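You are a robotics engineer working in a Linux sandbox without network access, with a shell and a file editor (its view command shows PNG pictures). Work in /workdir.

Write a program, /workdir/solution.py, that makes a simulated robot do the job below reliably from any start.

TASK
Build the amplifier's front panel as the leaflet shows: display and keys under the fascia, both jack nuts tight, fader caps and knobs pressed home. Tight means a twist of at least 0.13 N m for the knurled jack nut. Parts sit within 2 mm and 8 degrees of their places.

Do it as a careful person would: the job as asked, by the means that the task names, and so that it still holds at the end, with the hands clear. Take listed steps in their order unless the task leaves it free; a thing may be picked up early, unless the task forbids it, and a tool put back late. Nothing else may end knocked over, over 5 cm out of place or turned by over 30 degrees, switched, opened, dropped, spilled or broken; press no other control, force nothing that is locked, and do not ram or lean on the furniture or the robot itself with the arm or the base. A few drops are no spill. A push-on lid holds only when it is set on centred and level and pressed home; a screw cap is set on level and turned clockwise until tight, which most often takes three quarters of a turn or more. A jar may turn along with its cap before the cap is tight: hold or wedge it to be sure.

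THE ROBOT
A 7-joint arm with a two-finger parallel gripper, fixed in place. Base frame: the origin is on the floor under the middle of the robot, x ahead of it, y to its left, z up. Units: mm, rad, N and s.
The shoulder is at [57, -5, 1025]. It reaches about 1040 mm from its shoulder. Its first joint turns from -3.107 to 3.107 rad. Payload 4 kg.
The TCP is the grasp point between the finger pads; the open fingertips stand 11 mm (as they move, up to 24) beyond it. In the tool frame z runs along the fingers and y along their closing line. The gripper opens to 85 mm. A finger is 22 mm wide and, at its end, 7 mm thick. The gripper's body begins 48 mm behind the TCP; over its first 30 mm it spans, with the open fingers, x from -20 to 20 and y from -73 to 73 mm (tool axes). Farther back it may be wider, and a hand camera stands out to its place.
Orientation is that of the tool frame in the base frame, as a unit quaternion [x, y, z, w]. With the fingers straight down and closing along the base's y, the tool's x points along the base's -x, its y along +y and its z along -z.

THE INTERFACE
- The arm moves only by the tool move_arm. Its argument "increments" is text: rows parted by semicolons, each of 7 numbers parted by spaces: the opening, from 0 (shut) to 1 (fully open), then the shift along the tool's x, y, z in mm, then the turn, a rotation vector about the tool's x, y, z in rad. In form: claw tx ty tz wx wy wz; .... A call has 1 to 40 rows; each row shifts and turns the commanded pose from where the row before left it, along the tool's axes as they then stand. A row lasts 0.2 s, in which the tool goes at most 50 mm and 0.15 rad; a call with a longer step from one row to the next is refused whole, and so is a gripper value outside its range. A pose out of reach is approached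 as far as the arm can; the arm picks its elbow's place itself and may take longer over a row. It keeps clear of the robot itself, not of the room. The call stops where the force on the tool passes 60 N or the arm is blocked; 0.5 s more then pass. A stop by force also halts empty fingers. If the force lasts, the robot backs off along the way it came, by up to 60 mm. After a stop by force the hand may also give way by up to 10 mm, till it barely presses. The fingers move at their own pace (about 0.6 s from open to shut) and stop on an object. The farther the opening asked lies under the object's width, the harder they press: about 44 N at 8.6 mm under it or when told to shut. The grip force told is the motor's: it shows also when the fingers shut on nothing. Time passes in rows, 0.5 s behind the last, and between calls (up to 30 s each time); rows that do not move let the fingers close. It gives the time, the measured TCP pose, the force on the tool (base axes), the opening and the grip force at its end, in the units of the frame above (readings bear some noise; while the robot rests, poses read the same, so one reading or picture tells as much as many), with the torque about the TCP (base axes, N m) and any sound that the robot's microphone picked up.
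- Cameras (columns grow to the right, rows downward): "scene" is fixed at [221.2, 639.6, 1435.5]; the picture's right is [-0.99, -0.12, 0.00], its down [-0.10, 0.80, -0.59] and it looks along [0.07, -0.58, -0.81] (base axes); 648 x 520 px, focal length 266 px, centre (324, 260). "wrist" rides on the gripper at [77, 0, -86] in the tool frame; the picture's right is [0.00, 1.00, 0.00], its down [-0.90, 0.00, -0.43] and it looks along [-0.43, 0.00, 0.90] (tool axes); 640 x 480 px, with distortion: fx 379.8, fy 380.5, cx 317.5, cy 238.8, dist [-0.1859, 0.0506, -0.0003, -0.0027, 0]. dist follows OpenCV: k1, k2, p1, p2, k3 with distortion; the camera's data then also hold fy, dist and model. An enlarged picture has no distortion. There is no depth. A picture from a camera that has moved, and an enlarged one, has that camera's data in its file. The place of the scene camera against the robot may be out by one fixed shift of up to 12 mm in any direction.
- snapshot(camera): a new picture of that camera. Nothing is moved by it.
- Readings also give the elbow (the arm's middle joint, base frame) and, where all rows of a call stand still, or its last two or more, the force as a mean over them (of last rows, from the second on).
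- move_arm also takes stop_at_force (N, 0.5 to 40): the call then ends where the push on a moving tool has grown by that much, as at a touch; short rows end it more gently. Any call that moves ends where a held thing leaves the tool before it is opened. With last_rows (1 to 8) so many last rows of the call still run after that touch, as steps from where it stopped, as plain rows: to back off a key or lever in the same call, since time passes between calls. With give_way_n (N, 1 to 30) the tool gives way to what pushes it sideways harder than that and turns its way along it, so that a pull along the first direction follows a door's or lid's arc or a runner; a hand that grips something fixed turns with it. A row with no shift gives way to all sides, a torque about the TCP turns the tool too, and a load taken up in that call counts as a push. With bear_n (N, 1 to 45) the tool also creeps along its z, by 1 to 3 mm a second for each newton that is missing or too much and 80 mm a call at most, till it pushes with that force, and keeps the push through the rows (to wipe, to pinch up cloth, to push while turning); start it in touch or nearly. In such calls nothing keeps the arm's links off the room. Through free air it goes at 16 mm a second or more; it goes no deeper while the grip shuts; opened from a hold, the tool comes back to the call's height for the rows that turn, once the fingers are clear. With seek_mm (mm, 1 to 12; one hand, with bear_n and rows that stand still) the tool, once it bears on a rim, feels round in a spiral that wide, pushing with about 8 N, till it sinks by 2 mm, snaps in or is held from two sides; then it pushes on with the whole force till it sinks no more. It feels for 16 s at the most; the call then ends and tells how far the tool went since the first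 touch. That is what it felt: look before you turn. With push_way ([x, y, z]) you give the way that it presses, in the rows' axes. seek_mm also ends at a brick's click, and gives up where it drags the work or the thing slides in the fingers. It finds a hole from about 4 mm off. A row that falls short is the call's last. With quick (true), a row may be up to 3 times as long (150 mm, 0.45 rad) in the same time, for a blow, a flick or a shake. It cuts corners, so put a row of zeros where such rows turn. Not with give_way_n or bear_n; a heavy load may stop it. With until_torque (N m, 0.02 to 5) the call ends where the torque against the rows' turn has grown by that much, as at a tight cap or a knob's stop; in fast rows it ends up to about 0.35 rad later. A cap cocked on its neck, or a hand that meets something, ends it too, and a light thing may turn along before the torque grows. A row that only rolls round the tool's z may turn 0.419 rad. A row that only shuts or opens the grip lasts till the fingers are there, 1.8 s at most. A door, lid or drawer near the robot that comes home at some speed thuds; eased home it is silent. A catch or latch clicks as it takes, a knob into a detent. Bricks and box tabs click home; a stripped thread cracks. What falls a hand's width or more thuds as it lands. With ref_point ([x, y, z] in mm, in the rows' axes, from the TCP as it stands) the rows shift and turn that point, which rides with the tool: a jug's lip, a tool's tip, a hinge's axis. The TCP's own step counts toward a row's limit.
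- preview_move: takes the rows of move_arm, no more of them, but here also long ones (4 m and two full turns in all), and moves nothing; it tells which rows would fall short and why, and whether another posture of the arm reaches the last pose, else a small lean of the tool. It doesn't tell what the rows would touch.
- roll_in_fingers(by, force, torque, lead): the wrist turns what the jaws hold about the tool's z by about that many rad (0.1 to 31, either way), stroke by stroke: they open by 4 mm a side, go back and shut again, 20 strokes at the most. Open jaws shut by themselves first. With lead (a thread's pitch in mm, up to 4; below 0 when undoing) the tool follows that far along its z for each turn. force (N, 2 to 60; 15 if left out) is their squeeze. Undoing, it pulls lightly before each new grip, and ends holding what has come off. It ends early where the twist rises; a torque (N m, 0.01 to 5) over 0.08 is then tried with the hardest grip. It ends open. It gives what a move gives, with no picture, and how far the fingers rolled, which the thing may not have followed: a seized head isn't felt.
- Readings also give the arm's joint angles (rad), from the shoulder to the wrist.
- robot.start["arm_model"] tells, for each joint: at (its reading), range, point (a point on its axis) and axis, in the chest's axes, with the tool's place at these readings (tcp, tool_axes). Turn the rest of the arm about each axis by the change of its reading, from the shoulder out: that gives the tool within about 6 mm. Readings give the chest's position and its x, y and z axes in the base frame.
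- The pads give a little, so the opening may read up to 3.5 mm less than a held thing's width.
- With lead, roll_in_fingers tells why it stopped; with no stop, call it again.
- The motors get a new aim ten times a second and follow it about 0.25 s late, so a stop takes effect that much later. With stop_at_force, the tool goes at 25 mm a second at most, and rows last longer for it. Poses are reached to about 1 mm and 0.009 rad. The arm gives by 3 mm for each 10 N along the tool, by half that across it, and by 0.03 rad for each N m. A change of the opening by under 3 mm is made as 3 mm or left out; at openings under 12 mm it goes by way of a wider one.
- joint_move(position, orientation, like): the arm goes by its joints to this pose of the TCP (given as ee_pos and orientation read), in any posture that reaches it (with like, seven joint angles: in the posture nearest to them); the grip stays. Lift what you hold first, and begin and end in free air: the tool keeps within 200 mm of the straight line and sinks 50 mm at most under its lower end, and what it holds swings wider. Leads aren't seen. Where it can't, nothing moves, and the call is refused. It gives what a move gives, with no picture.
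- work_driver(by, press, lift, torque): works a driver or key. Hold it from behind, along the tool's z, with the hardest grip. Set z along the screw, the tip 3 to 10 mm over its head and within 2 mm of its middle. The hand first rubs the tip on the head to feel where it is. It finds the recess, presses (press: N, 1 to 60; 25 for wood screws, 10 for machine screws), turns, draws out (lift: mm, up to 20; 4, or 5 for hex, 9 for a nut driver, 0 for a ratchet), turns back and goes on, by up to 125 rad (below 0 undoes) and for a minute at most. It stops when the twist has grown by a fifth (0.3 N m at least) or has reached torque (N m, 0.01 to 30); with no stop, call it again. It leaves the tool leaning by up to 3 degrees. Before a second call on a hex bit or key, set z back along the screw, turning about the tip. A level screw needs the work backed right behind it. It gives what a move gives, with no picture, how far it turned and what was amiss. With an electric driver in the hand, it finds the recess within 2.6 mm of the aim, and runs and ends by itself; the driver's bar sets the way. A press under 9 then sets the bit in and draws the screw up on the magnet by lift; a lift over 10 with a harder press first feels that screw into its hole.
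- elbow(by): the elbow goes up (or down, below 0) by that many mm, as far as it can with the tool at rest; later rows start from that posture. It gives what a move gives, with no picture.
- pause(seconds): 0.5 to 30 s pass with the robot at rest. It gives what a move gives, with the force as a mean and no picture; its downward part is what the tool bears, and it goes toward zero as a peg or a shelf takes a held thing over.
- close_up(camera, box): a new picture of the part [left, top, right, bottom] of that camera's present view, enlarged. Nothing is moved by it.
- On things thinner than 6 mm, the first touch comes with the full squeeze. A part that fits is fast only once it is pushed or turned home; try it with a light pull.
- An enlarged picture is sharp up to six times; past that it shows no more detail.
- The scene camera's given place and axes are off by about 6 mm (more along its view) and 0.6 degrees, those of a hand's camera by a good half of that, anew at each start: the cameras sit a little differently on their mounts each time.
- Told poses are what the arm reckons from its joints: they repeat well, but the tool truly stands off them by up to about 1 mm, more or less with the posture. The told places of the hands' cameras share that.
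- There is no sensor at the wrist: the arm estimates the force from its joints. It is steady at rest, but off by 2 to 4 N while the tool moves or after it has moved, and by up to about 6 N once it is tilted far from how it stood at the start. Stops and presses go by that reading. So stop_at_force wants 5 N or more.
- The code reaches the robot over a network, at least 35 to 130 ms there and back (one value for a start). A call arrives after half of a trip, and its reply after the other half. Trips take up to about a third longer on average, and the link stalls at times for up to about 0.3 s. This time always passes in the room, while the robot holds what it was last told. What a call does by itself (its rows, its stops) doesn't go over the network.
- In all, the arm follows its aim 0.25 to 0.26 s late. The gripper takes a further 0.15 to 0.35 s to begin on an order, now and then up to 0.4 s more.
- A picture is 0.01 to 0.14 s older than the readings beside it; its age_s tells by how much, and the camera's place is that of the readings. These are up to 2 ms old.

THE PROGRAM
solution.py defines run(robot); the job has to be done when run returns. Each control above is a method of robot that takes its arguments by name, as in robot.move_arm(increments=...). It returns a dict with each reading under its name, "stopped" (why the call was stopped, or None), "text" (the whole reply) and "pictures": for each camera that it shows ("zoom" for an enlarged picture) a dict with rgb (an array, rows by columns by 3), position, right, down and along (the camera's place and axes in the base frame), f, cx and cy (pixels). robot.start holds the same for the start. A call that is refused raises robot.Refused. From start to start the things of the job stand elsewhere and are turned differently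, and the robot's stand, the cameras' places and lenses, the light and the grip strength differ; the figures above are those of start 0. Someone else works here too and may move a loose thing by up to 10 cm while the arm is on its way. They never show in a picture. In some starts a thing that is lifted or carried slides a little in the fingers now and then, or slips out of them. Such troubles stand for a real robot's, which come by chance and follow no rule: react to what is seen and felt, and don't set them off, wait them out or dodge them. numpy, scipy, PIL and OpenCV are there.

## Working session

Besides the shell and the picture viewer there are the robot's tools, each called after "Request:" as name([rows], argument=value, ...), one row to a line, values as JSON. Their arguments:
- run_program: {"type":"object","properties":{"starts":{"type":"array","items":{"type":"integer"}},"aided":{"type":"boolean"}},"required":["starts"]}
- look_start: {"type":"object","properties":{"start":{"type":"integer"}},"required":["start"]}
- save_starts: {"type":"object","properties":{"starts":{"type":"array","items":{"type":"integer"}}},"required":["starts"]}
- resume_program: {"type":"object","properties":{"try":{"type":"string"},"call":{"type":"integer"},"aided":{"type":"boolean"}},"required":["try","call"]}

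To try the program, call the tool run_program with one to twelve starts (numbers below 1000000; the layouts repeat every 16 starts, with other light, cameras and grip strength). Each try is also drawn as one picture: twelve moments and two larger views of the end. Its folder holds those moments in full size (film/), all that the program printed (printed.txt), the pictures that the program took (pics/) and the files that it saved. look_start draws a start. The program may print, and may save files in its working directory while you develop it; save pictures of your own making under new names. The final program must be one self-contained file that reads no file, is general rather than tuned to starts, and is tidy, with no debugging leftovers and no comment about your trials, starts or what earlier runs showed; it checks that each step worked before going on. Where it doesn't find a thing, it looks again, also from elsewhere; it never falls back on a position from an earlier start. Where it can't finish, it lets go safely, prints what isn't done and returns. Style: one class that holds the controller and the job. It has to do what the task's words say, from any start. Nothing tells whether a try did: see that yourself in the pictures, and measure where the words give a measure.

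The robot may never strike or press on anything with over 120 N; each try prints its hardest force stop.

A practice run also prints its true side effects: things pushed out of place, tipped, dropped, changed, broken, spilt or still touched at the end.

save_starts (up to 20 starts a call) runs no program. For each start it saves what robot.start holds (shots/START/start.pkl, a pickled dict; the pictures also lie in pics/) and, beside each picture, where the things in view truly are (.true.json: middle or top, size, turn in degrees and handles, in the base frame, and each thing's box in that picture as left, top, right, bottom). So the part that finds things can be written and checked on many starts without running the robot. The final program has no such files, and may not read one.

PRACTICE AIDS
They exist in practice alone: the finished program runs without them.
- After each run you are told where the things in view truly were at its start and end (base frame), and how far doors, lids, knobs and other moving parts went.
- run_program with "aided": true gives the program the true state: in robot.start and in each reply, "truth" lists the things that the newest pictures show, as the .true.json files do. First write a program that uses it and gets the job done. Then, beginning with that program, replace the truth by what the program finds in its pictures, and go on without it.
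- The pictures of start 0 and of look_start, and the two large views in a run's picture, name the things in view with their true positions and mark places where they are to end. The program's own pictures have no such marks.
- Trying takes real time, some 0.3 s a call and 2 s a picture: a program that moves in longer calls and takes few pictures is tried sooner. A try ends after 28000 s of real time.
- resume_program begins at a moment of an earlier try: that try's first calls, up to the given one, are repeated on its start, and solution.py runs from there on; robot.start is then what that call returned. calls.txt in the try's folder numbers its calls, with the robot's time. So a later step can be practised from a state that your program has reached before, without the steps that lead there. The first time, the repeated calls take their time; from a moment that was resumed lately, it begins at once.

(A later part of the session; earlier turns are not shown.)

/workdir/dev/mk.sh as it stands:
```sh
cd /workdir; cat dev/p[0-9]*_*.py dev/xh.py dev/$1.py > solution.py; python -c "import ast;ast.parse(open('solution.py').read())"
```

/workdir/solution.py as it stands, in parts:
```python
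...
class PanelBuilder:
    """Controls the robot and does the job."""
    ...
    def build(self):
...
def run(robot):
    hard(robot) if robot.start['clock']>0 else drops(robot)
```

```bash
cd /workdir; sed -n 301,600p dev/p5_job.py; cat dev/lib.py dev/ed.py dev/brief.py dev/res.py dev/harvest.py dev/show.py
```

```text
    def insert(self, seat):
        """Lower the held part on to its peg, feeling round for it; gives the tool's pose with the part home."""
        kind = self.load.kind
        top, entry = kind.peg - kind.seat, kind.entry - kind.seat
        ring = [(1.2 * math.cos(angle), 1.2 * math.sin(angle)) for angle in np.arange(6) * PI / 3]
        for offsets, leeway in (([(0, 0)], 0), ([(0, 0)] + ring, 0), (np.multiply([(0, 0)] + ring, 1.9), 0.8)):
            if not self.bring(shift(z=top + 16) @ self.panel @ seat):
                return None
            view = self.look(carry(self.panel @ seat, top * UP), 220, self.reading["width"])
            panel = self.panel_in(view, moved(kind.shape.hulls, view.tool @ self.load.held))
            for offset in offsets:
                line = shift(*offset) @ panel @ seat @ inverse(self.load.held)
                self.hover(shift(z=top + 2.5) @ line)
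                if not self.holding:
                    return None
                height = self.push(line, 20 if kind is DISPLAY else 9, entry - 2)
                rubs = self.reading["force"][2] - self.unloaded[2] > 4
                if height < entry + leeway and (rubs or kind is not DISPLAY):
                    return line
                self.ease()
        return None

    def press(self, kind, seat):
        """Press on a part with the shut fingertips until it snaps."""
        top = self.panel @ seat @ shift(z=kind.size[2])
        room = self.room()
        poses = [self.leaned_into_reach(top @ pointing_down(yaw) @ shift(z=-tip_reach(0)), top[:3, 3])
                 for yaw in np.arange(0, 2 * PI, PI / 4)]
        line = min(poses, key=lambda pose: self.awkwardness(room, shift(z=3) @ pose, (0,)))
        self.set_opening(0)
        self.travel(shift(z=16) @ line)
        self.hover(shift(z=9) @ line)
        touches = self.push(line, 32, -3) > -3
        for sink in (0.0, 1.5):
            if touches and not self.snapped:
                self.follow([shift(z=-sink * row) @ self.aim for row in range(10)], bear_n=HARDEST_PRESS,
                            push_way=(-self.aim[2, :3]).tolist())
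                note("  hard", self.reading["force"], self.snapped)  #D
        self.ease()
        self.move(shift(z=30) @ self.aim)

    def height_over(self, kind, seat):
        """How high over its seat a part is seen, or None if it is not at its place."""
        self.claw = 1.0
        point = carry(self.panel @ seat, kind.middle * UP)
        self.travel(self.viewpoint(point, 190, pitch=-0.15, rise=0.0))
        view = self.look(point, 130)
        pose = self.panel_in(view, moved(kind.shape.hulls, self.panel @ seat)) @ seat
        rough = search(kind.shape, [pose], np.outer(np.arange(-1, 7, 0.4), UP), [view], 0.5).pose
        found = fit(kind.shape, rough, [view], (0.3, 0.3, 1, 0.01, 0.01, 0.02), (1, 0.7, 0.5), self.mounted_hulls(self.panel))
        note("  check %.2f" % found.support, six_of(inverse(pose) @ found.pose) * S)  #D
        keep("check", view, kind=kind.name, pose=found.pose)  #D
        return (found.pose - pose)[2, 3] if found.support > 0.3 else None

    def put_on(self, kind, colour, seat):
        """Fetch a part and set it on its peg; gives the tool's pose with the part home."""
        short = shift(z=3.5 if kind is DISPLAY else 0)
        for _ in range(8):
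            goals = alike(kind, self.panel @ seat @ short)
            thing = self.find(kind, colour)
            plan = self.plan(self.room(thing), alike(kind, thing.pose), goals, grasps_of(kind))
            self.tell(plan)  #D
            if plan is None or thing.merit < 0.1:
                self.turn_over(thing, goals)
            elif self.take(thing, plan):
                line = self.insert(inverse(self.panel) @ plan.goal @ inverse(short))
                if line is not None:
                    return line
            self.put_away()
        raise RuntimeError(f"the {kind.name} would not go on")

    def install(self, kind, colour, place):
        """Put on a part that snaps home; one that lies on its seat after two hard presses is home too."""
        seat, height, presses = shift(*place, kind.seat), None, 0
        for _ in range(7):
            if height is None:
                line = self.put_on(kind, colour, seat)
                if self.load.width < 40:
                    self.push(line, 18 if kind is VOLUME else 30, -1.5)
                self.release()
                presses = 0
            else:
                self.press(kind, seat)
                presses += 1
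            height = self.height_over(kind, seat)
            if height is not None and (self.snapped and height < 3.5 or presses > 1 and height < 1.5):
                self.mounted.append((kind, seat))
                return
        raise RuntimeError(f"the {kind.name} did not snap home")

    # ------------------------------------------------------------ the nuts

    def stroke_over(self, axis):
        """The longest clockwise swing round a nut that arm and room allow: its first pose and its angle."""
        room, best = self.room(), Record(merit=0.0)
        for pitch in span(0.3, 0.03):
            poses = [shift(*axis, self.panel[2, 3] + NUT.seat + 7) @ pointing_down(yaw, pitch) @ shift(z=-NUT_GRIP)
                     for yaw in np.arange(2 * PI, -PI, -0.12)]
            costs = np.array([self.awkwardness(room, pose, (18, 18 + RELEASE_GAP)) for pose in poses])
            for count in range(6, 21):
                for first in range(len(poses) - count):
                    merit = count / (1 + costs[first:first + count].mean() + 4 * abs(pitch))
                    if merit > best.merit:
                        best = Record(merit=merit, first=poses[first], angle=0.12 * (count - 1))
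        if not best.merit:
            raise RuntimeError("the hand has no room to turn the nut")
        note("  stroke %.2f" % best.angle, "lean %.2f" % lean(best.first @ DOWN), "roll %.2f" % self.posture(best.first)[6])  #D
        return best.first, best.angle

    def turn_nut(self, first, angle, press=0.0):
        """Open, swing back to the first pose, grip the nut and turn it."""
        def swing(pose, by):
            step = 0.33 if lean(first @ DOWN) + lean(pose @ DOWN) < 1e-6 else 0.14
            return spun(pose, np.linspace(0, by, 1 + math.ceil(abs(by) / step)), NUT_GRIP * UP)

        self.claw = NUT_OPENING / FULL_OPENING
        self.follow(swing(self.aim, six_of(first @ inverse(self.aim))[5]) + [first])
        note("  lag", six_of(inverse(first) @ self.tool) * S, end="")  #D
        if not self.arrived():
            self.settle(first)
        forth = [first] + swing(shift(z=-press) @ first, -angle)
        self.follow([first] + forth, [self.claw] + [0.0] * len(forth))
        note("  turn %.2f" % angle, "w", self.reading["width"], self.reading["finger_force"], self.reading["force"], self.reading["clock"], "twist %.2f" % self.reading["torque"][2])  #D

    def bears_twist(self, first):
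        """Whether the nut withstands a slow turn with more than the twist asked for."""
        self.turn_nut(first, 0.0)
        turned = self.follow(spun(first, -0.1 * np.arange(1, 7), NUT_GRIP * UP), until_torque=TIGHT_TWIST + TWIST_DOUBT)
        note("  tight", (self.reading["stopped"] or "no")[:17].replace("stopped in row ", ""))  #D
        return not turned

    def tighten(self, axis, height):
        """Screw down the nut that stands so high on a jack; true once it bears the twist asked for."""
        first, angle = self.stroke_over(axis)
        self.set_opening(18 + TAKE_GAP)
        self.travel(shift(z=22) @ first)
        self.set_opening(NUT_OPENING)
        self.settle(shift(z=14) @ first)
        tight = False
        if self.move(shift(z=height) @ first, stride=4, stop_at_force=10):
            for turns in np.arange(0, height + 3, angle / (2 * PI)):
                self.turn_nut(shift(z=max(0.0, height - 1.2 - turns)) @ first, angle, 1.5 * (turns < 1.3))
                tight = turns > height + 0.7 and self.bears_twist(first) and self.bears_twist(first)
                if tight or self.reading["width"] < 14:
                    break
            self.spy()  #D
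            # The wrist springs back from a stop, so the last strokes run on until the pads slip.
            for _ in range(3 * tight):
                self.turn_nut(first, angle)
            self.spy()  #D
        self.set_opening(NUT_OPENING)
        self.move(shift(z=35) @ self.aim, stride=10)
        return tight

    def install_nut(self, place):
        seat, height = shift(*place, NUT.seat), None
        for _ in range(4):
            if height is None:
                self.put_on(NUT, "brass", seat)
                axis, height = carry(self.tool @ self.load.held, 4 * UP)[:2], 5.2
                self.release()
            tight = self.tighten(axis, max(height, 1.0))
            height = self.height_over(NUT, seat)
            if tight and height is not None and height < 2:
                self.mounted.append((NUT, seat))
                return
        raise RuntimeError("the nut did not come tight")

    # ------------------------------------------------------------ the fascia

    def fascia_near(self, pose, view, slack):
        found = fit(FASCIA, pose, [view], slack, (5, 4, 3, 2, 1.5, 1, 0.7), frame=view.tool)
        note("  fascia %.2f" % found.support, found.count, six_of(inverse(pose) @ found.pose) * S)  #D
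        keep("fascia", view, fascia=found.pose)  #D
        return found.pose if found.support > 0.55 else None

    def carry_fascia(self, *poses):
        """Move the held fascia through poses and see how it sits in the hand; true if it is still there."""
        self.move(*[pose @ inverse(self.load.held) for pose in poses], stride=15, swing=0.08)
        if self.holding:
            view = self.look(opening=self.reading["width"])
            pose = self.fascia_near(view.tool @ self.load.held, view, (3, 1, 3, 0.02, 0.04, 0.02))
            self.load.held = self.load.held if pose is None else inverse(view.tool) @ pose
        return self.holding

    def lay_fascia(self):
        """One try at taking the fascia by a handle and lowering it over the controls."""
        plan = self.plan(self.room(fascia=False), [self.fascia], [self.panel @ FASCIA_SEAT], fascia_grasps())
        self.tell(plan)  #D
        if plan is None:
            raise RuntimeError("the fascia lies where the hand cannot take it")
        tool = plan.grasp.tool
        self.claw = (8 + 2 * TAKE_GAP) / FULL_OPENING
        self.travel(shift(z=45) @ plan.goal @ tool)
        seat = self.panel_in(self.look()) @ FASCIA_SEAT
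        self.travel(shift(z=50) @ self.fascia @ tool)
        start = self.fascia_near(self.fascia, self.look(), (2, 2, 1, 0.003, 0.003, 0.005))
        if start is None or not self.grip(start @ tool, plan.grasp):
            return
        level = seat[2, 3] + 45
        lifted = shift(z=level - start[2, 3]) @ start
        yaw = self.yaw_between(lifted @ tool, seat @ tool)
        turned = [shift(*lifted[:3, 3]) @ turn(z=heading(lifted) + yaw * share) for share in np.linspace(0, 1, 13)]
        if not (self.carry_fascia(lifted) and self.carry_fascia(*turned, shift(z=45) @ seat)):
            return
        for _ in range(4):
            if not self.carry_fascia(shift(z=27) @ seat):
                return
            line = seat @ inverse(self.load.held)
            self.hover(shift(z=23) @ line)
            if self.push(line, 7, -2) < 2:
                break
            self.ease()
        self.release()

    def fascia_seated(self):
        self.claw = 1.0
        views = []
        for x, pitch in ((-90, -0.15), (90, 0.45)):
            self.travel(self.viewpoint(carry(self.panel, (x, 0, RAIL_TOP)), 190, pitch=pitch))
            views.append(self.look())
        seat = self.panel @ FASCIA_SEAT
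        found = fit(FASCIA, seat, views, (2, 2, 4, 0.05, 0.03, 0.01), (5, 4, 3, 2, 1.5, 1, 0.7), self.mounted_hulls(self.panel))
        note("  seated %.2f" % found.support, six_of(inverse(seat) @ found.pose) * S)  #D
        for view in views: keep("seated", view, fascia=found.pose)  #D
        corners = np.c_[oblong(0, 0, 320, 88), np.zeros(4)]
        return found.support > 0.6 and np.abs(carry(found.pose, corners) - carry(seat, corners)).max() < 2.5

    def install_fascia(self):
        for effort in range(4):
            if effort:
                self.survey(effort)
            if self.fascia is not None:
                self.lay_fascia()
                self.load = None
                if self.fascia_seated():
                    self.fascia, self.covered = self.panel @ FASCIA_SEAT, True
                    return
        raise RuntimeError("the fascia would not go on")

    # ------------------------------------------------------------ the job

    def steps(self):
        """The steps of the leaflet, in order."""
        step = functools.partial
        return ([("display", step(self.install, DISPLAY, "black", DISPLAY_PLACE))]
                + [(f"{colour} key", step(self.install, KEY, colour, place)) for colour, place in KEY_PLACES.items()]
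                + [("fascia", self.install_fascia)]
                + [(f"nut {n}", step(self.install_nut, place)) for n, place in enumerate(JACK_PLACES, 1)]
                + [(f"fader cap {n}", step(self.install, FADER, "black", place)) for n, place in enumerate(FADER_PLACES, 1)]
                + [(f"{colour} tone knob", step(self.install, TONE, colour, place)) for colour, place in TONE_PLACES.items()]
                + [("volume knob", step(self.install, VOLUME, "silver", VOLUME_PLACE))])

    def withdraw(self):
        if self.panel is not None:
            self.put_away()
            self.travel(self.viewpoint(carry(self.panel, (0, -20, 0)), 330))

    def build(self):
        left = self.steps()
        try:
            if self.panel is None:  #D
                self.prepare()  #D
            left = left[self.skip:]  #D
            #F self.find_panel()
            #F self.calibrate()
            #F self.survey()
            while left:
                self.checkpoint(left)  #D
                left[0][1]()
                del left[0]
        except (RuntimeError, self.robot.Refused) as trouble:
            print(f"Stopped: {trouble}. Not done: {', '.join(name for name, _ in left)}.")
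        else:
            print("The front panel is built.")
        self.withdraw()
import pickle,json,time,glob,os
exec(compile(''.join(open(_f).read() for _f in sorted(glob.glob('/workdir/dev/p[0-9]*_*.py'))+['/workdir/dev/xh.py']),'all','exec'))
def keep(*a,**k): pass
def note(*a,**k): print(*a,**k)
np.set_printoptions(precision=2, suppress=True, linewidth=200)
def fat(d):
    v=Record(**d); v.rgb=v.rgb.astype(np.float32); v.cache={}
    if v.hand and 'opening' not in d: v.hand=moved(finger_hulls(85,2),v.tool)
    return v
def load(s):
    D=pickle.load(open(f'/workdir/dev/sv/{s}.pkl','rb'))
    D['cal']=[fat(v) for v in D['cal']]; D['views']=[fat(v) for v in D['views']]; D['leaf']=fat(D['leaf']); return D
def draw(v,items,sc=1):
    im=cv2.resize(v.rgb.astype(np.uint8),None,fx=sc,fy=sc,interpolation=cv2.INTER_CUBIC)
    for shape,pose in items:
        e=visible_edges(shape,pose,v)
        for p in project(v,carry(pose,e[:,:3])):
            cv2.circle(im,(int(round((p[0]+.5)*sc*16-8)),int(round((p[1]+.5)*sc*16-8))),14,(255,0,255),-1,cv2.LINE_AA,4)
    return im
def save(f,im): cv2.imwrite(f,np.ascontiguousarray(im[...,::-1]).astype(np.uint8))
def tile(ims,cols,size=None):
    ims=[cv2.resize(np.asarray(i,np.uint8),size,interpolation=cv2.INTER_AREA) if size else np.asarray(i,np.uint8) for i in ims]
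    ims+=[np.zeros_like(ims[0])]*(-len(ims)%cols)
    return np.vstack([np.hstack(ims[i:i+cols]) for i in range(0,len(ims),cols)])
S=np.array([1,1,1,1e3,1e3,1e3])

def fit_dims(make,theta,views,poses,prior=1.0,slack=(1,1,1,.004,.004,.02),reaches=(1.5,1,.7,.5,.5),blockers=None,verbose=True):
    """poses: one per view, each free within slack"""
    theta=np.array(theta,float); th0=theta.copy(); slack=np.array(slack,float)+1e-9; X=np.zeros((len(views),6))
    for reach in reaches:
        sh=make(theta); M=[]
        for i,(v,P,x) in enumerate(zip(views,poses,X)):
            Q=P@motion(x*slack)
            ok=facing(sh.edges,carry(inverse(Q),v.camera[:3,3]))
            pts=carry(Q,sh.edges[:,:3])
            ok&=inside(v,project(v,pts),4)&~hidden(pts,v.camera[:3,3],moved(sh.hulls,Q)+v.hand+(blockers[i] if blockers else []))
            M.append((ok,match_edges(sh.edges[ok],Q,v,reach)))
        J=[]
        for j in range(len(theta)):
            for d in (1e-3,-1e-3):
                e=make(theta+d*np.eye(len(theta))[j]).edges
                if len(e)==len(sh.edges): break
            J.append((e[:,:3]-sh.edges[:,:3])/d)
        J=np.array(J); n=len(theta)
        def res(z):
            pts=sh.edges[:,:3]+np.tensordot(z[:n]-theta,J,1); out=[]
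            for v,P,x,(ok,m) in zip(views,poses,z[n:].reshape(-1,6),M):
                out.append(((project(v,carry(P@motion(x*slack),pts[ok]))-m.target)*m.across).sum(1)/m.scale*np.sqrt(m.weight)/(.3*reach))
            o=np.concatenate(out); o=np.sign(o)*np.sqrt(np.log1p(o*o))
            return np.concatenate([o,(z[:n]-th0)/prior,z[n:]])
        r=least_squares(res,np.r_[theta,X.ravel()],max_nfev=15)
        theta,X=r.x[:n],r.x[n:].reshape(-1,6)
    if verbose: print(theta,'median miss',np.median(abs(r.fun))*.3*reach)
    return theta,[P@motion(x*slack) for P,x in zip(poses,X)]

def rundir(r): return glob.glob(f'/workdir/runs/{r}' if '_' in r else f'/workdir/runs/{r}_*')[0]
def stream(f):
    out=[]
    with open(f,'rb') as h:
        while True:
            try: out.append(pickle.load(h))
            except EOFError: return out
def logof(r):
    L=stream(rundir(r)+'/log.pkl')
    for i,l in enumerate(L): l['view'].setdefault('n',i+1)
    return L
def viewof(r,l):
    F=sorted(glob.glob(rundir(r)+'/pics/*.png'),key=lambda f:int(os.path.basename(f).split('_')[0]))
    f=F[l['view']['n']-1-int(open(rundir(r)+'/npics').read())]
    return Record(**l['view'],rgb=cv2.imread(f)[...,::-1].astype(np.float32),cache={})
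def stateof(r,n): return revive(pickle.load(open(rundir(r)+'/state%d.pkl'%n,'rb')))
def truthat(r,call):
    T=stream(rundir(r)+'/truth.pkl'); return [t for c,ts in T if c==call for t in ts]
def pack(r,l):
    v=viewof(r,l); return {**l,'png':cv2.imencode('.png',v.rgb.astype(np.uint8))[1],'truth':truthat(r,l['view']['call']),'run':r}
def unpack(l): return Record(**l['view'],rgb=cv2.imdecode(l['png'],1).astype(np.float32),cache={})
def dataset(tag): return [l for f in sorted(glob.glob(f'/workdir/dev/ds/{tag}_*.pkl')) for l in pickle.load(open(f,'rb'))]
import re
def sub(f,a,b,n=1):
    s=open(f).read(); assert s.count(a)>=1,(f,a); assert n!=1 or s.count(a)==1,(f,a,s.count(a)); open(f,'w').write(s.replace(a,b))
def between(f,a,b,new):
    s=open(f).read(); i=s.index(a); j=s.index(b,i+1) if b else len(s); open(f,'w').write(s[:i]+new+s[j:])
P1,P2,P3,P3B,P3C,P4,P5,XH=['/workdir/dev/'+n+'.py' for n in 'p1_geometry p2_parts p3_vision p3b_find p3c_room p4_arm p5_job xh'.split()]
import sys,glob,re
# only the steps that were not plain, unless a second argument is given
for d in sorted(glob.glob(f'/workdir/runs/{sys.argv[1]}*')):
    print('####',d.split('/')[-1]); line=''; out=[]
    for l in open(d+'/notes.txt'):
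        w=l.split()
        if not w: continue
        if w[0]=='==': out.append(line); line=' '.join(w[1:3])+' c'+w[w.index('call')+1]+':'
        elif w[0] in('take','held','display','seated'): line+=' '+w[0][0]+w[1].lstrip('0')
        elif w[0]=='check': line+=' chk%s/%.1f'%(w[1].lstrip('0'),float(re.findall(r'-?[\d.]+',l.split('[')[1])[2]))
        elif w[0]=='panel' and float(w[1])<.6: line+=' PANEL'+w[1][1:]
        elif w[0]=='plan' and float(w[1])>2: line+=' plan'+w[1]
        elif w[0]=='grip': line+=' g'+w[1]
        elif w[0]=='push': e=l.split('|')[-1].split(); line+=' p'+e[-2].split(',')[-1]+'/'+e[-1].split(',')[-1]
        elif w[0]=='tight': line+=' T'+w[1]
        elif w[0]=='hard': line+=' [HARD '+w[-1]+']'
        elif w[0]=='spy': line+=' '+''.join(w[1:])
        elif w[0]=='posture': line+=' ~'
        elif w[0] in('**','SLID','astray','no','!!'): line+=' ['+' '.join(w)[:(150 if w[0]=='**' else 50)]+']'
        elif w[0]=='stock': line+=' SURVEY'
    out.append(line)
    for l in out[1:]:
        if len(sys.argv)>2 or '[' in l or 'SURVEY' in l or 'PANEL' in l or l.count('chk')>1 or l.count(' p')>3 or l.count(' g')>1+('green' in l): print(l[:700])
import sys,glob,pickle,zlib,base64,os
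r,n=sys.argv[1],int(sys.argv[2]); last=int(sys.argv[3]) if len(sys.argv)>3 else 99
raw=open(f'/workdir/runs/{r}/state{n}.pkl','rb').read()
open('/workdir/dev/xr.py','w').write(f"STATE={base64.b64encode(zlib.compress(raw))!r}\ndef run(robot):\n    b=resumed(robot,STATE); b.last={last}; b.build()\n")
os.system('sh /workdir/dev/mk.sh xr'); print('resume',r,'call',pickle.loads(raw)['calls'])
exec(open('/workdir/dev/lib.py').read())
import sys
for d in sorted(glob.glob(f'/workdir/runs/{sys.argv[1]}_*')):
    if not os.path.exists(d+"/log.pkl"): continue
    r=os.path.basename(d); L=logof(r)
    for tag in sys.argv[2:] or ('display','held'):
        pickle.dump([pack(r,l) for l in L if l['tag']==tag],open(f'/workdir/dev/ds/{tag}_{r}.pkl','wb'))
exec(open('/workdir/dev/lib.py').read())
import sys
r=sys.argv[1]; L=logof(r)
if len(sys.argv)==2: print(' '.join('%d:%s@%d'%(i,l['tag'],l['view']['call']) for i,l in enumerate(L))); sys.exit()
ims=[]
for i in sys.argv[2:]:
    if ':' in i: r,i=i.split(':'); L=logof(r)
    l=L[int(i)]; v=viewof(r,l); it=[]
    if 'pose' in l: it.append((KINDS[l['kind']].shape,l['pose']))
    for k,sh in (('board',BOARD),('fascia',FASCIA),('covered',COVERED_BOARD)):
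        if k in l: it.append((sh,l[k]))
    im=draw(v,it); cv2.putText(im,i+' '+l['tag'],(5,18),0,.6,(255,255,0),2)
    ims.append(cv2.resize(im,(640,480)))
save('/tmp/a.png',tile(ims,min(3,len(ims))))
```

```bash
cd /workdir; cat > dev/final.py <<'E'
import glob,re,ast
out=[]
for f in sorted(glob.glob('/workdir/dev/p[0-9]*_*.py')):
    for l in open(f).read().split('\n'):
        if l.rstrip().endswith('#D'): continue
        out.append(l.replace('#F ',''))
s='\n'.join(out).rstrip()+'\n\n\ndef run(robot):\n    PanelBuilder(robot).build()\n'
s=re.sub(r'\n{4,}','\n\n\n',s); s=re.sub(r'\n{3,}(    )',r'\n\n\1',s); s=re.sub(r'\n+(# -{20,})',r'\n\n\n\1',s)
ast.parse(s); open('/workdir/solution.py','w').write(s); print(len(s.split('\n')),'lines')
E
python dev/final.py; python -m pyflakes solution.py 2>&1 | head; cp solution.py dev/final_v0.py; sh dev/mk.sh xa; df -h /workdir | tail -1; du -sh runs dev/ds
```

```text
1650 lines
python3.13: No module named pyflakes
/dev/vda        252G  4.9G   77G   7% /
2.0G	runs
1.2G	dev/ds
```

Request:
run_program(starts=[52,57,1059,1041,1034,1020,1016,1049,1061,1014,1035,1051], aided=true)

```text
start 52: the program ran to its end; ended at 1268 s after 859 calls; force stops 0; side effects: none; picture: runs/028_start52/film.png
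truly, at the start (base frame, mm): fascia plate middle [581.0, 187.0, 766.0], turned -47.0 degrees; display module middle [370.0, 185.0, 747.0], turned -39.0 degrees; key cap middle [480.0, 517.0, 758.0], turned -52.0 degrees; key cap middle [514.0, 480.0, 758.0], turned -47.0 degrees; key cap middle [548.0, 443.0, 758.0], turned -42.0 degrees; key cap middle [457.0, 461.0, 758.0], turned -52.0 degrees; key cap middle [492.0, 406.0, 758.0], turned 148.0 degrees; knurled jack nut middle [385.0, 414.0, 753.0], turned -47.0 degrees; knurled jack nut middle [429.0, 367.0, 753.0], turned -47.0 degrees; fader cap middle [436.0, 203.0, 756.0], turned -51.0 degrees; fader cap middle [474.0, 163.0, 756.0], turned -47.0 degrees; fader cap middle [511.0, 123.0, 756.0], turned -43.0 degrees; fader cap middle [548.0, 82.0, 756.0], turned -51.0 degrees; fader cap middle [566.0, 48.0, 756.0], turned -157.0 degrees; tone knob middle [789.0, 73.0, 758.0], turned -47.0 degrees; tone knob middle [830.0, -2.0, 758.0], turned 22.0 degrees
truly, at the end (base frame, mm): fascia plate middle [679.0, 276.0, 802.0], turned -47.0 degrees; display module middle [644.0, 345.0, 783.0], turned -47.0 degrees; key cap middle [610.0, 382.0, 787.0], turned -137.0 degrees; key cap middle [606.0, 321.0, 787.0], turned -47.0 degrees; key cap middle [623.0, 302.0, 787.0], turned -47.0 degrees; key cap middle [641.0, 283.0, 787.0], turned -137.0 degrees; key cap middle [659.0, 264.0, 787.0], turned 43.0 degrees; knurled jack nut middle [740.0, 176.0, 792.0], turned -107.0 degrees; knurled jack nut middle [583.0, 346.0, 792.0], turned -80.0 degrees; fader cap middle [680.0, 312.0, 796.0], turned -47.0 degrees; fader cap middle [690.0, 289.0, 796.0], turned -47.0 degrees; fader cap middle [703.0, 268.0,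 796.0], turned -47.0 degrees; fader cap middle [747.0, 243.0, 796.0], turned -47.0 degrees; fader cap middle [724.0, 255.0, 796.0], turned 133.0 degrees; tone knob middle [679.0, 242.0, 799.0], turned -47.0 degrees; tone knob middle [700.0, 220.0, 799.0], turned 7.0 degrees
The front panel is built.

start 57: the program ran to its end; ended at 1252 s after 800 calls; force stops 0; side effects: none; picture: runs/028_start57/film.png
truly, at the start (base frame, mm): fascia plate middle [622.0, 138.0, 766.0], turned -47.0 degrees; display module middle [403.0, 172.0, 753.0], turned 29.0 degrees; key cap middle [518.0, 466.0, 758.0], turned -52.0 degrees; key cap middle [553.0, 430.0, 758.0], turned -47.0 degrees; key cap middle [606.0, 395.0, 758.0], turned 82.0 degrees; key cap middle [506.0, 419.0, 758.0], turned -163.0 degrees; key cap middle [551.0, 378.0, 758.0], turned 50.0 degrees; knurled jack nut middle [421.0, 343.0, 753.0], turned -171.0 degrees; knurled jack nut middle [468.0, 316.0, 753.0], turned -47.0 degrees; fader cap middle [480.0, 177.0, 756.0], turned 132.0 degrees; fader cap middle [511.0, 143.0, 756.0], turned -74.0 degrees; fader cap middle [554.0, 94.0, 756.0], turned -21.0 degrees; fader cap middle [591.0, 33.0, 756.0], turned -51.0 degrees; fader cap middle [629.0, -7.0, 756.0], turned -47.0 degrees; tone knob middle [831.0, 26.0, 758.0], turned -47.0 degrees; tone knob middle [861.0, -35.0, 758.0], turned -47.0 degrees
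truly, at the end (base frame, mm): fascia plate middle [718.0, 227.0, 802.0], turned -46.0 degrees; display module middle [683.0, 297.0, 783.0], turned -47.0 degrees; key cap middle [648.0, 333.0, 787.0], turned -137.0 degrees; key cap middle [645.0, 272.0, 787.0], turned -47.0 degrees; key cap middle [663.0, 253.0, 787.0], turned -47.0 degrees; key cap middle [681.0, 235.0, 787.0], turned 133.0 degrees; key cap middle [699.0, 216.0, 787.0], turned -46.0 degrees; knurled jack nut middle [781.0, 129.0, 792.0], turned 133.0 degrees; knurled jack nut middle [622.0, 297.0, 792.0], turned -75.0 degrees; fader cap middle [730.0, 241.0, 796.0], turned 134.0 degrees; fader cap middle [719.0, 264.0, 796.0], turned -46.0 degrees; fader cap middle [743.0, 220.0, 796.0], turned -46.0 degrees; fader cap middle [764.0, 208.0, 796.0], turned -46.0 degrees; fader cap middle [787.0, 196.0, 796.0], turned -47.0 degrees; tone knob middle [719.0, 194.0, 799.0], turned -47.0 degrees; tone knob middle [740.0, 172.0, 799.0], turned -61.0 degrees
The front panel is built.

start 1059: the program ran to its end; ended at 1292 s after 864 calls; force stops 0; side effects: none; picture: runs/028_start1059/film.png
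truly, at the start (base frame, mm): fascia plate middle [607.0, 174.0, 766.0], turned -44.0 degrees; display module middle [542.0, 551.0, 747.0], turned 103.0 degrees; key cap middle [498.0, 487.0, 758.0], turned 8.0 degrees; key cap middle [524.0, 462.0, 758.0], turned -44.0 degrees; key cap middle [560.0, 428.0, 758.0], turned -39.0 degrees; key cap middle [448.0, 446.0, 758.0], turned -3.0 degrees; key cap middle [504.0, 405.0, 758.0], turned -44.0 degrees; knurled jack nut middle [399.0, 405.0, 753.0], turned 112.0 degrees; knurled jack nut middle [445.0, 344.0, 753.0], turned -44.0 degrees; fader cap middle [462.0, 182.0, 756.0], turned -48.0 degrees; fader cap middle [501.0, 144.0, 756.0], turned -44.0 degrees; fader cap middle [531.0, 118.0, 756.0], turned -104.0 degrees; fader cap middle [581.0, 67.0, 756.0], turned -48.0 degrees; fader cap middle [620.0, 29.0, 756.0], turned -44.0 degrees; volume knob middle [889.0, 89.0, 759.0], turned 102.0 degrees; blue job board middle [631.0, 199.0, 749.0], turned -44.0 degrees
truly, at the end (base frame, mm): fascia plate middle [699.0, 268.0, 802.0], turned -44.0 degrees; display module middle [660.0, 335.0, 783.0], turned -44.0 degrees; key cap middle [624.0, 370.0, 787.0], turned -44.0 degrees; key cap middle [624.0, 309.0, 787.0], turned 46.0 degrees; key cap middle [643.0, 291.0, 787.0], turned -44.0 degrees; key cap middle [662.0, 273.0, 787.0], turned -134.0 degrees; key cap middle [680.0, 255.0, 787.0], turned -134.0 degrees; knurled jack nut middle [767.0, 172.0, 792.0], turned 54.0 degrees; knurled jack nut middle [600.0, 333.0, 792.0], turned -82.0 degrees; fader cap middle [746.0, 250.0, 796.0], turned -44.0 degrees; fader cap middle [724.0, 261.0, 796.0], turned -44.0 degrees; fader cap middle [710.0, 282.0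, 796.0], turned 136.0 degrees; fader cap middle [769.0, 239.0, 796.0], turned -44.0 degrees; fader cap middle [698.0, 304.0, 796.0], turned -44.0 degrees; tone knob middle [702.0, 234.0, 799.0], turned -45.0 degrees; tone knob middle [723.0, 213.0, 799.0], turned -59.0 degrees
The front panel is built.

start 1041: the program ran to its end; ended at 1154 s after 782 calls; force stops 0; side effects: none; picture: runs/028_start1041/film.png
truly, at the start (base frame, mm): fascia plate middle [544.0, 237.0, 766.0], turned -40.0 degrees; display module middle [291.0, 271.0, 752.0], turned 126.0 degrees; key cap middle [402.0, 551.0, 758.0], turned -45.0 degrees; key cap middle [440.0, 519.0, 758.0], turned -40.0 degrees; key cap middle [466.0, 498.0, 758.0], turned -21.0 degrees; key cap middle [386.0, 492.0, 758.0], turned -45.0 degrees; key cap middle [434.0, 465.0, 758.0], turned -169.0 degrees; knurled jack nut middle [320.0, 437.0, 753.0], turned -40.0 degrees; knurled jack nut middle [379.0, 387.0, 753.0], turned 72.0 degrees; fader cap middle [386.0, 254.0, 756.0], turned 59.0 degrees; fader cap middle [428.0, 214.0, 756.0], turned -23.0 degrees; fader cap middle [483.0, 164.0, 756.0], turned -36.0 degrees; fader cap middle [525.0, 129.0, 756.0], turned -44.0 degrees; fader cap middle [568.0, 94.0, 756.0], turned -40.0 degrees; tone knob middle [765.0, 151.0, 758.0], turned -40.0 degrees; tone knob middle [785.0, 97.0, 758.0], turned 142.0 degrees
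truly, at the end (base frame, mm): fascia plate middle [628.0, 338.0, 802.0], turned -40.0 degrees; display module middle [585.0, 402.0, 783.0], turned -40.0 degrees; key cap middle [547.0, 434.0, 787.0], turned -129.0 degrees; key cap middle [551.0, 373.0, 787.0], turned -129.0 degrees; key cap middle [571.0, 357.0, 787.0], turned 140.0 degrees; key cap middle [591.0, 340.0, 787.0], turned -129.0 degrees; key cap middle [611.0, 323.0, 787.0], turned 141.0 degrees; knurled jack nut middle [703.0, 247.0, 792.0], turned -97.0 degrees; knurled jack nut middle [525.0, 395.0, 792.0], turned 46.0 degrees; fader cap middle [639.0, 352.0, 796.0], turned -40.0 degrees; fader cap middle [654.0, 333.0, 796.0], turned -40.0 degrees; fader cap middle [701.0, 314.0, 796.0], turned -40.0 degrees; fader cap middle [677.0, 323.0, 796.0], turned -40.0 degrees; fader cap middle [626.0, 374.0, 796.0], turned -39.0 degrees; tone knob middle [634.0, 304.0, 799.0], turned -25.0 degrees; tone knob middle [657.0, 285.0, 799.0], turned 128.0 degrees
The front panel is built.

start 1034: the program ran to its end; ended at 1067 s after 746 calls; force stops 0; side effects: none; picture: runs/028_start1034/film.png
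truly, at the start (base frame, mm): fascia plate middle [373.0, -329.0, 766.0], turned -96.0 degrees; display module middle [376.0, -7.0, 758.0], turned 99.0 degrees; key cap middle [555.0, -37.0, 758.0], turned -101.0 degrees; key cap middle [550.0, -87.0, 758.0], turned -96.0 degrees; key cap middle [544.0, -136.0, 758.0], turned -91.0 degrees; key cap middle [498.0, -56.0, 758.0], turned -101.0 degrees; key cap middle [501.0, -108.0, 758.0], turned -7.0 degrees; knurled jack nut middle [415.0, -32.0, 753.0], turned -96.0 degrees; knurled jack nut middle [408.0, -96.0, 753.0], turned -96.0 degrees; fader cap middle [290.0, -209.0, 756.0], turned -100.0 degrees; fader cap middle [284.0, -264.0, 756.0], turned -96.0 degrees; fader cap middle [278.0, -319.0, 756.0], turned -92.0 degrees; fader cap middle [272.0, -373.0, 756.0], turned -100.0 degrees; fader cap middle [266.0, -428.0, 756.0], turned -96.0 degrees; tone knob middle [423.0, -561.0, 758.0], turned -96.0 degrees; tone knob middle [396.0, -623.0, 758.0], turned -96.0 degrees
truly, at the end (base frame, mm): fascia plate middle [502.0, -342.0, 802.0], turned -96.0 degrees; display module middle [532.0, -272.0, 783.0], turned -96.0 degrees; key cap middle [537.0, -222.0, 787.0], turned 174.0 degrees; key cap middle [489.0, -259.0, 787.0], turned -96.0 degrees; key cap middle [486.0, -285.0, 787.0], turned -96.0 degrees; key cap middle [484.0, -311.0, 787.0], turned 174.0 degrees; key cap middle [481.0, -337.0, 787.0], turned -97.0 degrees; knurled jack nut middle [493.0, -225.0, 792.0], turned -124.0 degrees; knurled jack nut middle [468.0, -456.0, 792.0], turned -132.0 degrees; fader cap middle [520.0, -344.0, 796.0], turned -96.0 degrees; fader cap middle [513.0, -367.0, 796.0], turned -96.0 degrees; fader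 cap middle [517.0, -392.0, 796.0], turned -96.0 degrees; fader cap middle [523.0, -417.0, 796.0], turned -96.0 degrees; fader cap middle [531.0, -321.0, 796.0], turned -96.0 degrees; tone knob middle [478.0, -366.0, 799.0], turned -81.0 degrees; tone knob middle [475.0, -396.0, 799.0], turned -96.0 degrees
The front panel is built.

start 1020: the program ran to its end; ended at 1095 s after 737 calls; force stops 0; side effects: none; picture: runs/028_start1020/film.png
truly, at the start (base frame, mm): fascia plate middle [382.0, -298.0, 766.0], turned 82.0 degrees; display module middle [245.0, -17.0, 752.0], turned 145.0 degrees; key cap middle [530.0, 30.0, 758.0], turned -95.0 degrees; key cap middle [530.0, -20.0, 758.0], turned -90.0 degrees; key cap middle [531.0, -70.0, 758.0], turned -85.0 degrees; key cap middle [475.0, 4.0, 758.0], turned -95.0 degrees; key cap middle [476.0, -46.0, 758.0], turned -90.0 degrees; knurled jack nut middle [390.0, 19.0, 753.0], turned -90.0 degrees; knurled jack nut middle [381.0, -52.0, 753.0], turned 112.0 degrees; fader cap middle [287.0, -172.0, 756.0], turned -94.0 degrees; fader cap middle [287.0, -227.0, 756.0], turned -90.0 degrees; fader cap middle [270.0, -296.0, 756.0], turned -122.0 degrees; fader cap middle [288.0, -337.0, 756.0], turned -94.0 degrees; fader cap middle [289.0, -392.0, 756.0], turned -90.0 degrees; tone knob middle [460.0, -506.0, 758.0], turned -90.0 degrees; tone knob middle [440.0, -571.0, 758.0], turned -90.0 degrees
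truly, at the end (base frame, mm): fascia plate middle [514.0, -281.0, 802.0], turned -89.0 degrees; display module middle [535.0, -206.0, 783.0], turned -90.0 degrees; key cap middle [535.0, -156.0, 787.0], turned -180.0 degrees; key cap middle [491.0, -199.0, 787.0], turned -90.0 degrees; key cap middle [491.0, -225.0, 787.0], turned -90.0 degrees; key cap middle [491.0, -251.0, 787.0], turned 180.0 degrees; key cap middle [492.0, -277.0, 787.0], turned 180.0 degrees; knurled jack nut middle [493.0, -397.0, 792.0], turned -136.0 degrees; knurled jack nut middle [491.0, -165.0, 792.0], turned 99.0 degrees; fader cap middle [542.0, -351.0, 796.0], turned -90.0 degrees; fader cap middle [534.0, -327.0, 796.0], turned -90.0 degrees; fader cap middle [527.0, -304.0, 796.0], turned -90.0 degrees; fader cap middle [532.0, -279.0, 796.0], turned -90.0 degrees; fader cap middle [539.0, -255.0, 796.0], turned -90.0 degrees; tone knob middle [492.0, -307.0, 799.0], turned -75.0 degrees; tone knob middle [492.0, -337.0, 799.0], turned -90.0 degrees
The front panel is built.

start 1016: the program ran to its end; ended at 1053 s after 738 calls; force stops 0; side effects: none; picture: runs/028_start1016/film.png
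truly, at the start (base frame, mm): fascia plate middle [441.0, -183.0, 766.0], turned -85.0 degrees; display module middle [277.0, -6.0, 753.0], turned -42.0 degrees; key cap middle [563.0, 139.0, 758.0], turned -90.0 degrees; key cap middle [567.0, 89.0, 758.0], turned -85.0 degrees; key cap middle [572.0, 39.0, 758.0], turned -80.0 degrees; key cap middle [510.0, 109.0, 758.0], turned -90.0 degrees; key cap middle [515.0, 59.0, 758.0], turned -85.0 degrees; knurled jack nut middle [424.0, 116.0, 753.0], turned -85.0 degrees; knurled jack nut middle [418.0, 59.0, 753.0], turned -1.0 degrees; fader cap middle [337.0, -82.0, 756.0], turned -89.0 degrees; fader cap middle [342.0, -137.0, 756.0], turned -85.0 degrees; fader cap middle [340.0, -165.0, 756.0], turned -132.0 degrees; fader cap middle [339.0, -256.0, 756.0], turned -163.0 degrees; fader cap middle [356.0, -301.0, 756.0], turned -85.0 degrees; tone knob middle [536.0, -401.0, 758.0], turned -85.0 degrees; tone knob middle [522.0, -467.0, 758.0], turned -85.0 degrees
truly, at the end (base frame, mm): fascia plate middle [570.0, -173.0, 802.0], turned -85.0 degrees; display module middle [586.0, -98.0, 783.0], turned -85.0 degrees; key cap middle [581.0, -48.0, 787.0], turned -175.0 degrees; key cap middle [541.0, -93.0, 787.0], turned -84.0 degrees; key cap middle [544.0, -119.0, 787.0], turned -84.0 degrees; key cap middle [546.0, -145.0, 787.0], turned -175.0 degrees; key cap middle [548.0, -171.0, 787.0], turned -174.0 degrees; knurled jack nut middle [559.0, -291.0, 792.0], turned -144.0 degrees; knurled jack nut middle [538.0, -60.0, 792.0], turned -34.0 degrees; fader cap middle [594.0, -146.0, 796.0], turned -84.0 degrees; fader cap middle [586.0, -195.0, 796.0], turned -85.0 degrees; fader cap middle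 [589.0, -170.0, 796.0], turned 96.0 degrees; fader cap middle [595.0, -218.0, 796.0], turned 96.0 degrees; fader cap middle [605.0, -241.0, 796.0], turned -85.0 degrees; tone knob middle [551.0, -201.0, 799.0], turned -69.0 degrees; tone knob middle [554.0, -231.0, 799.0], turned -99.0 degrees
The front panel is built.

start 1049: the program ran to its end; ended at 1162 s after 762 calls; force stops 0; side effects: none; picture: runs/028_start1049/film.png
truly, at the start (base frame, mm): fascia plate middle [622.0, 138.0, 766.0], turned -47.0 degrees; display module middle [403.0, 172.0, 753.0], turned 29.0 degrees; key cap middle [518.0, 466.0, 758.0], turned -52.0 degrees; key cap middle [553.0, 430.0, 758.0], turned -47.0 degrees; key cap middle [606.0, 395.0, 758.0], turned 82.0 degrees; key cap middle [506.0, 419.0, 758.0], turned -163.0 degrees; key cap middle [551.0, 378.0, 758.0], turned 50.0 degrees; knurled jack nut middle [421.0, 343.0, 753.0], turned -171.0 degrees; knurled jack nut middle [468.0, 316.0, 753.0], turned -47.0 degrees; fader cap middle [480.0, 177.0, 756.0], turned 132.0 degrees; fader cap middle [511.0, 143.0, 756.0], turned -74.0 degrees; fader cap middle [554.0, 94.0, 756.0], turned -21.0 degrees; fader cap middle [591.0, 33.0, 756.0], turned -51.0 degrees; fader cap middle [629.0, -7.0, 756.0], turned -47.0 degrees; tone knob middle [831.0, 26.0, 758.0], turned -47.0 degrees; tone knob middle [861.0, -35.0, 758.0], turned -47.0 degrees
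truly, at the end (base frame, mm): fascia plate middle [718.0, 227.0, 802.0], turned -47.0 degrees; display module middle [683.0, 296.0, 783.0], turned -47.0 degrees; key cap middle [648.0, 333.0, 787.0], turned -137.0 degrees; key cap middle [645.0, 272.0, 787.0], turned -47.0 degrees; key cap middle [663.0, 253.0, 787.0], turned -47.0 degrees; key cap middle [681.0, 234.0, 787.0], turned 133.0 degrees; key cap middle [699.0, 215.0, 787.0], turned -47.0 degrees; knurled jack nut middle [622.0, 297.0, 792.0], turned 162.0 degrees; knurled jack nut middle [781.0, 128.0, 792.0], turned -104.0 degrees; fader cap middle [730.0, 241.0, 796.0], turned 133.0 degrees; fader cap middle [719.0, 264.0, 796.0], turned -47.0 degrees; fader cap middle [743.0, 220.0, 796.0], turned -48.0 degrees; fader cap middle [764.0, 207.0, 796.0], turned -47.0 degrees; fader cap middle [786.0, 195.0, 796.0], turned -47.0 degrees; tone knob middle [719.0, 194.0, 799.0], turned -47.0 degrees; tone knob middle [740.0, 172.0, 799.0], turned -61.0 degrees
The front panel is built.

start 1061: the program ran to its end; ended at 1110 s after 759 calls; force stops 0; side effects: none; picture: runs/028_start1061/film.png
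truly, at the start (base frame, mm): fascia plate middle [529.0, 132.0, 766.0], turned -51.0 degrees; display module middle [383.0, 434.0, 758.0], turned 31.0 degrees; key cap middle [448.0, 466.0, 758.0], turned -56.0 degrees; key cap middle [480.0, 428.0, 758.0], turned -51.0 degrees; key cap middle [512.0, 389.0, 758.0], turned -46.0 degrees; key cap middle [422.0, 412.0, 758.0], turned -56.0 degrees; key cap middle [453.0, 374.0, 758.0], turned -51.0 degrees; knurled jack nut middle [346.0, 370.0, 753.0], turned -51.0 degrees; fader cap middle [386.0, 156.0, 756.0], turned -55.0 degrees; fader cap middle [421.0, 114.0, 756.0], turned -51.0 degrees; fader cap middle [456.0, 71.0, 756.0], turned -47.0 degrees; fader cap middle [491.0, 29.0, 756.0], turned -55.0 degrees; fader cap middle [519.0, 5.0, 756.0], turned 154.0 degrees; tone knob middle [730.0, 6.0, 758.0], turned -51.0 degrees; tone knob middle [678.0, -57.0, 758.0], turned -51.0 degrees; volume knob middle [804.0, 56.0, 759.0], turned 156.0 degrees
truly, at the end (base frame, mm): fascia plate middle [630.0, 215.0, 802.0], turned -50.0 degrees; display module middle [600.0, 286.0, 783.0], turned -50.0 degrees; key cap middle [568.0, 324.0, 787.0], turned -141.0 degrees; key cap middle [561.0, 264.0, 787.0], turned -51.0 degrees; key cap middle [578.0, 244.0, 787.0], turned -50.0 degrees; key cap middle [594.0, 224.0, 787.0], turned -140.0 degrees; key cap middle [611.0, 204.0, 787.0], turned -140.0 degrees; knurled jack nut middle [687.0, 111.0, 792.0], turned -111.0 degrees; knurled jack nut middle [539.0, 290.0, 792.0], turned 18.0 degrees; fader cap middle [655.0, 205.0, 796.0], turned -50.0 degrees; fader cap middle [644.0, 227.0, 796.0], turned -50.0 degrees; fader cap middle [634.0, 251.0, 796.0],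 turned -50.0 degrees; fader cap middle [676.0, 191.0, 796.0], turned -50.0 degrees; fader cap middle [697.0, 178.0, 796.0], turned 130.0 degrees; tone knob middle [630.0, 181.0, 799.0], turned -35.0 degrees; tone knob middle [649.0, 158.0, 799.0], turned -65.0 degrees
The front panel is built.

start 1014: the program ran to its end; ended at 1026 s after 733 calls; force stops 0; side effects: none; picture: runs/028_start1014/film.png
truly, at the start (base frame, mm): fascia plate middle [318.0, 400.0, 766.0], turned -6.0 degrees; display module middle [108.0, 304.0, 758.0], turned -156.0 degrees; key cap middle [27.0, 583.0, 758.0], turned -11.0 degrees; key cap middle [76.0, 578.0, 758.0], turned -6.0 degrees; key cap middle [126.0, 572.0, 758.0], turned -1.0 degrees; key cap middle [45.0, 526.0, 758.0], turned -11.0 degrees; key cap middle [79.0, 517.0, 758.0], turned 81.0 degrees; knurled jack nut middle [21.0, 443.0, 753.0], turned -6.0 degrees; knurled jack nut middle [86.0, 436.0, 753.0], turned -6.0 degrees; fader cap middle [198.0, 317.0, 756.0], turned -10.0 degrees; fader cap middle [253.0, 311.0, 756.0], turned -6.0 degrees; fader cap middle [307.0, 305.0, 756.0], turned -2.0 degrees; fader cap middle [362.0, 299.0, 756.0], turned -10.0 degrees; fader cap middle [417.0, 293.0, 756.0], turned -6.0 degrees; tone knob middle [550.0, 449.0, 758.0], turned -6.0 degrees; tone knob middle [605.0, 429.0, 758.0], turned 80.0 degrees
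truly, at the end (base frame, mm): fascia plate middle [334.0, 530.0, 802.0], turned -6.0 degrees; display module middle [262.0, 560.0, 783.0], turned -6.0 degrees; key cap middle [212.0, 565.0, 787.0], turned -96.0 degrees; key cap middle [249.0, 517.0, 787.0], turned -6.0 degrees; key cap middle [275.0, 514.0, 787.0], turned -6.0 degrees; key cap middle [301.0, 511.0, 787.0], turned 174.0 degrees; key cap middle [327.0, 508.0, 787.0], turned -6.0 degrees; knurled jack nut middle [446.0, 495.0, 792.0], turned -60.0 degrees; knurled jack nut middle [216.0, 521.0, 792.0], turned -33.0 degrees; fader cap middle [334.0, 548.0, 796.0], turned -7.0 degrees; fader cap middle [358.0, 540.0, 796.0], turned -6.0 degrees; fader cap middle [382.0, 545.0, 796.0], turned -6.0 degrees; fader cap middle [407.0, 550.0, 796.0], turned -6.0 degrees; fader cap middle [311.0, 558.0, 796.0], turned -6.0 degrees; tone knob middle [357.0, 505.0, 799.0], turned 9.0 degrees; tone knob middle [387.0, 502.0, 799.0], turned 64.0 degrees
The front panel is built.

start 1035: the program ran to its end; ended at 1096 s after 746 calls; force stops 0; side effects: none; picture: runs/028_start1035/film.png
truly, at the start (base frame, mm): fascia plate middle [560.0, 258.0, 766.0], turned -41.0 degrees; display module middle [419.0, 392.0, 758.0], turned 56.0 degrees; key cap middle [424.0, 575.0, 758.0], turned -46.0 degrees; key cap middle [462.0, 542.0, 758.0], turned -41.0 degrees; key cap middle [500.0, 509.0, 758.0], turned -36.0 degrees; key cap middle [407.0, 517.0, 758.0], turned -46.0 degrees; key cap middle [445.0, 484.0, 758.0], turned -41.0 degrees; knurled jack nut middle [349.0, 460.0, 753.0], turned -79.0 degrees; knurled jack nut middle [389.0, 420.0, 753.0], turned -41.0 degrees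; fader cap middle [423.0, 276.0, 756.0], turned 23.0 degrees; fader cap middle [444.0, 244.0, 756.0], turned 104.0 degrees; fader cap middle [481.0, 237.0, 756.0], turned -141.0 degrees; fader cap middle [550.0, 163.0, 756.0], turned 157.0 degrees; fader cap middle [582.0, 137.0, 756.0], turned -32.0 degrees; tone knob middle [779.0, 167.0, 758.0], turned -41.0 degrees; tone knob middle [815.0, 110.0, 758.0], turned -41.0 degrees
truly, at the end (base frame, mm): fascia plate middle [647.0, 356.0, 802.0], turned -41.0 degrees; display module middle [605.0, 421.0, 783.0], turned -41.0 degrees; key cap middle [567.0, 454.0, 787.0], turned -131.0 degrees; key cap middle [570.0, 393.0, 787.0], turned -41.0 degrees; key cap middle [590.0, 376.0, 787.0], turned -41.0 degrees; key cap middle [609.0, 359.0, 787.0], turned -130.0 degrees; key cap middle [629.0, 342.0, 787.0], turned -131.0 degrees; knurled jack nut middle [720.0, 263.0, 792.0], turned -157.0 degrees; knurled jack nut middle [545.0, 416.0, 792.0], turned -75.0 degrees; fader cap middle [645.0, 392.0, 796.0], turned -41.0 degrees; fader cap middle [658.0, 370.0, 796.0], turned -40.0 degrees; fader cap middle [672.0, 351.0, 796.0], turned 139.0 degrees; fader cap middle [695.0, 340.0, 796.0], turned 139.0 degrees; fader cap middle [718.0, 331.0, 796.0], turned -41.0 degrees; tone knob middle [652.0, 322.0, 799.0], turned -41.0 degrees; tone knob middle [674.0, 303.0, 799.0], turned -56.0 degrees
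The front panel is built.

start 1051: the program ran to its end; ended at 1151 s after 771 calls; force stops 0; side effects: none; picture: runs/028_start1051/film.png
truly, at the start (base frame, mm): fascia plate middle [560.0, 258.0, 766.0], turned -41.0 degrees; display module middle [419.0, 392.0, 758.0], turned 56.0 degrees; key cap middle [425.0, 575.0, 758.0], turned -46.0 degrees; key cap middle [462.0, 542.0, 758.0], turned -41.0 degrees; key cap middle [500.0, 509.0, 758.0], turned -36.0 degrees; key cap middle [407.0, 517.0, 758.0], turned -46.0 degrees; key cap middle [445.0, 484.0, 758.0], turned -41.0 degrees; knurled jack nut middle [349.0, 460.0, 753.0], turned -79.0 degrees; knurled jack nut middle [389.0, 420.0, 753.0], turned -41.0 degrees; fader cap middle [423.0, 276.0, 756.0], turned 23.0 degrees; fader cap middle [444.0, 244.0, 756.0], turned 104.0 degrees; fader cap middle [481.0, 237.0, 756.0], turned -141.0 degrees; fader cap middle [550.0, 163.0, 756.0], turned 157.0 degrees; fader cap middle [582.0, 137.0, 756.0], turned -32.0 degrees; tone knob middle [779.0, 167.0, 758.0], turned -41.0 degrees; tone knob middle [815.0, 109.0, 758.0], turned -41.0 degrees
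truly, at the end (base frame, mm): fascia plate middle [646.0, 357.0, 802.0], turned -41.0 degrees; display module middle [605.0, 422.0, 783.0], turned -41.0 degrees; key cap middle [567.0, 455.0, 787.0], turned -132.0 degrees; key cap middle [570.0, 394.0, 787.0], turned -41.0 degrees; key cap middle [589.0, 377.0, 787.0], turned -41.0 degrees; key cap middle [609.0, 360.0, 787.0], turned -132.0 degrees; key cap middle [629.0, 343.0, 787.0], turned -132.0 degrees; knurled jack nut middle [719.0, 264.0, 792.0], turned -137.0 degrees; knurled jack nut middle [544.0, 416.0, 792.0], turned -69.0 degrees; fader cap middle [695.0, 341.0, 796.0], turned -41.0 degrees; fader cap middle [718.0, 332.0, 796.0], turned 139.0 degrees; fader cap middle [672.0, 352.0, 796.0], turned 139.0 degrees; fader cap middle [657.0, 371.0, 796.0], turned 139.0 degrees; fader cap middle [644.0, 393.0, 796.0], turned -42.0 degrees; tone knob middle [651.0, 323.0, 799.0], turned -41.0 degrees; tone knob middle [674.0, 304.0, 799.0], turned -56.0 degrees
The front panel is built.
```

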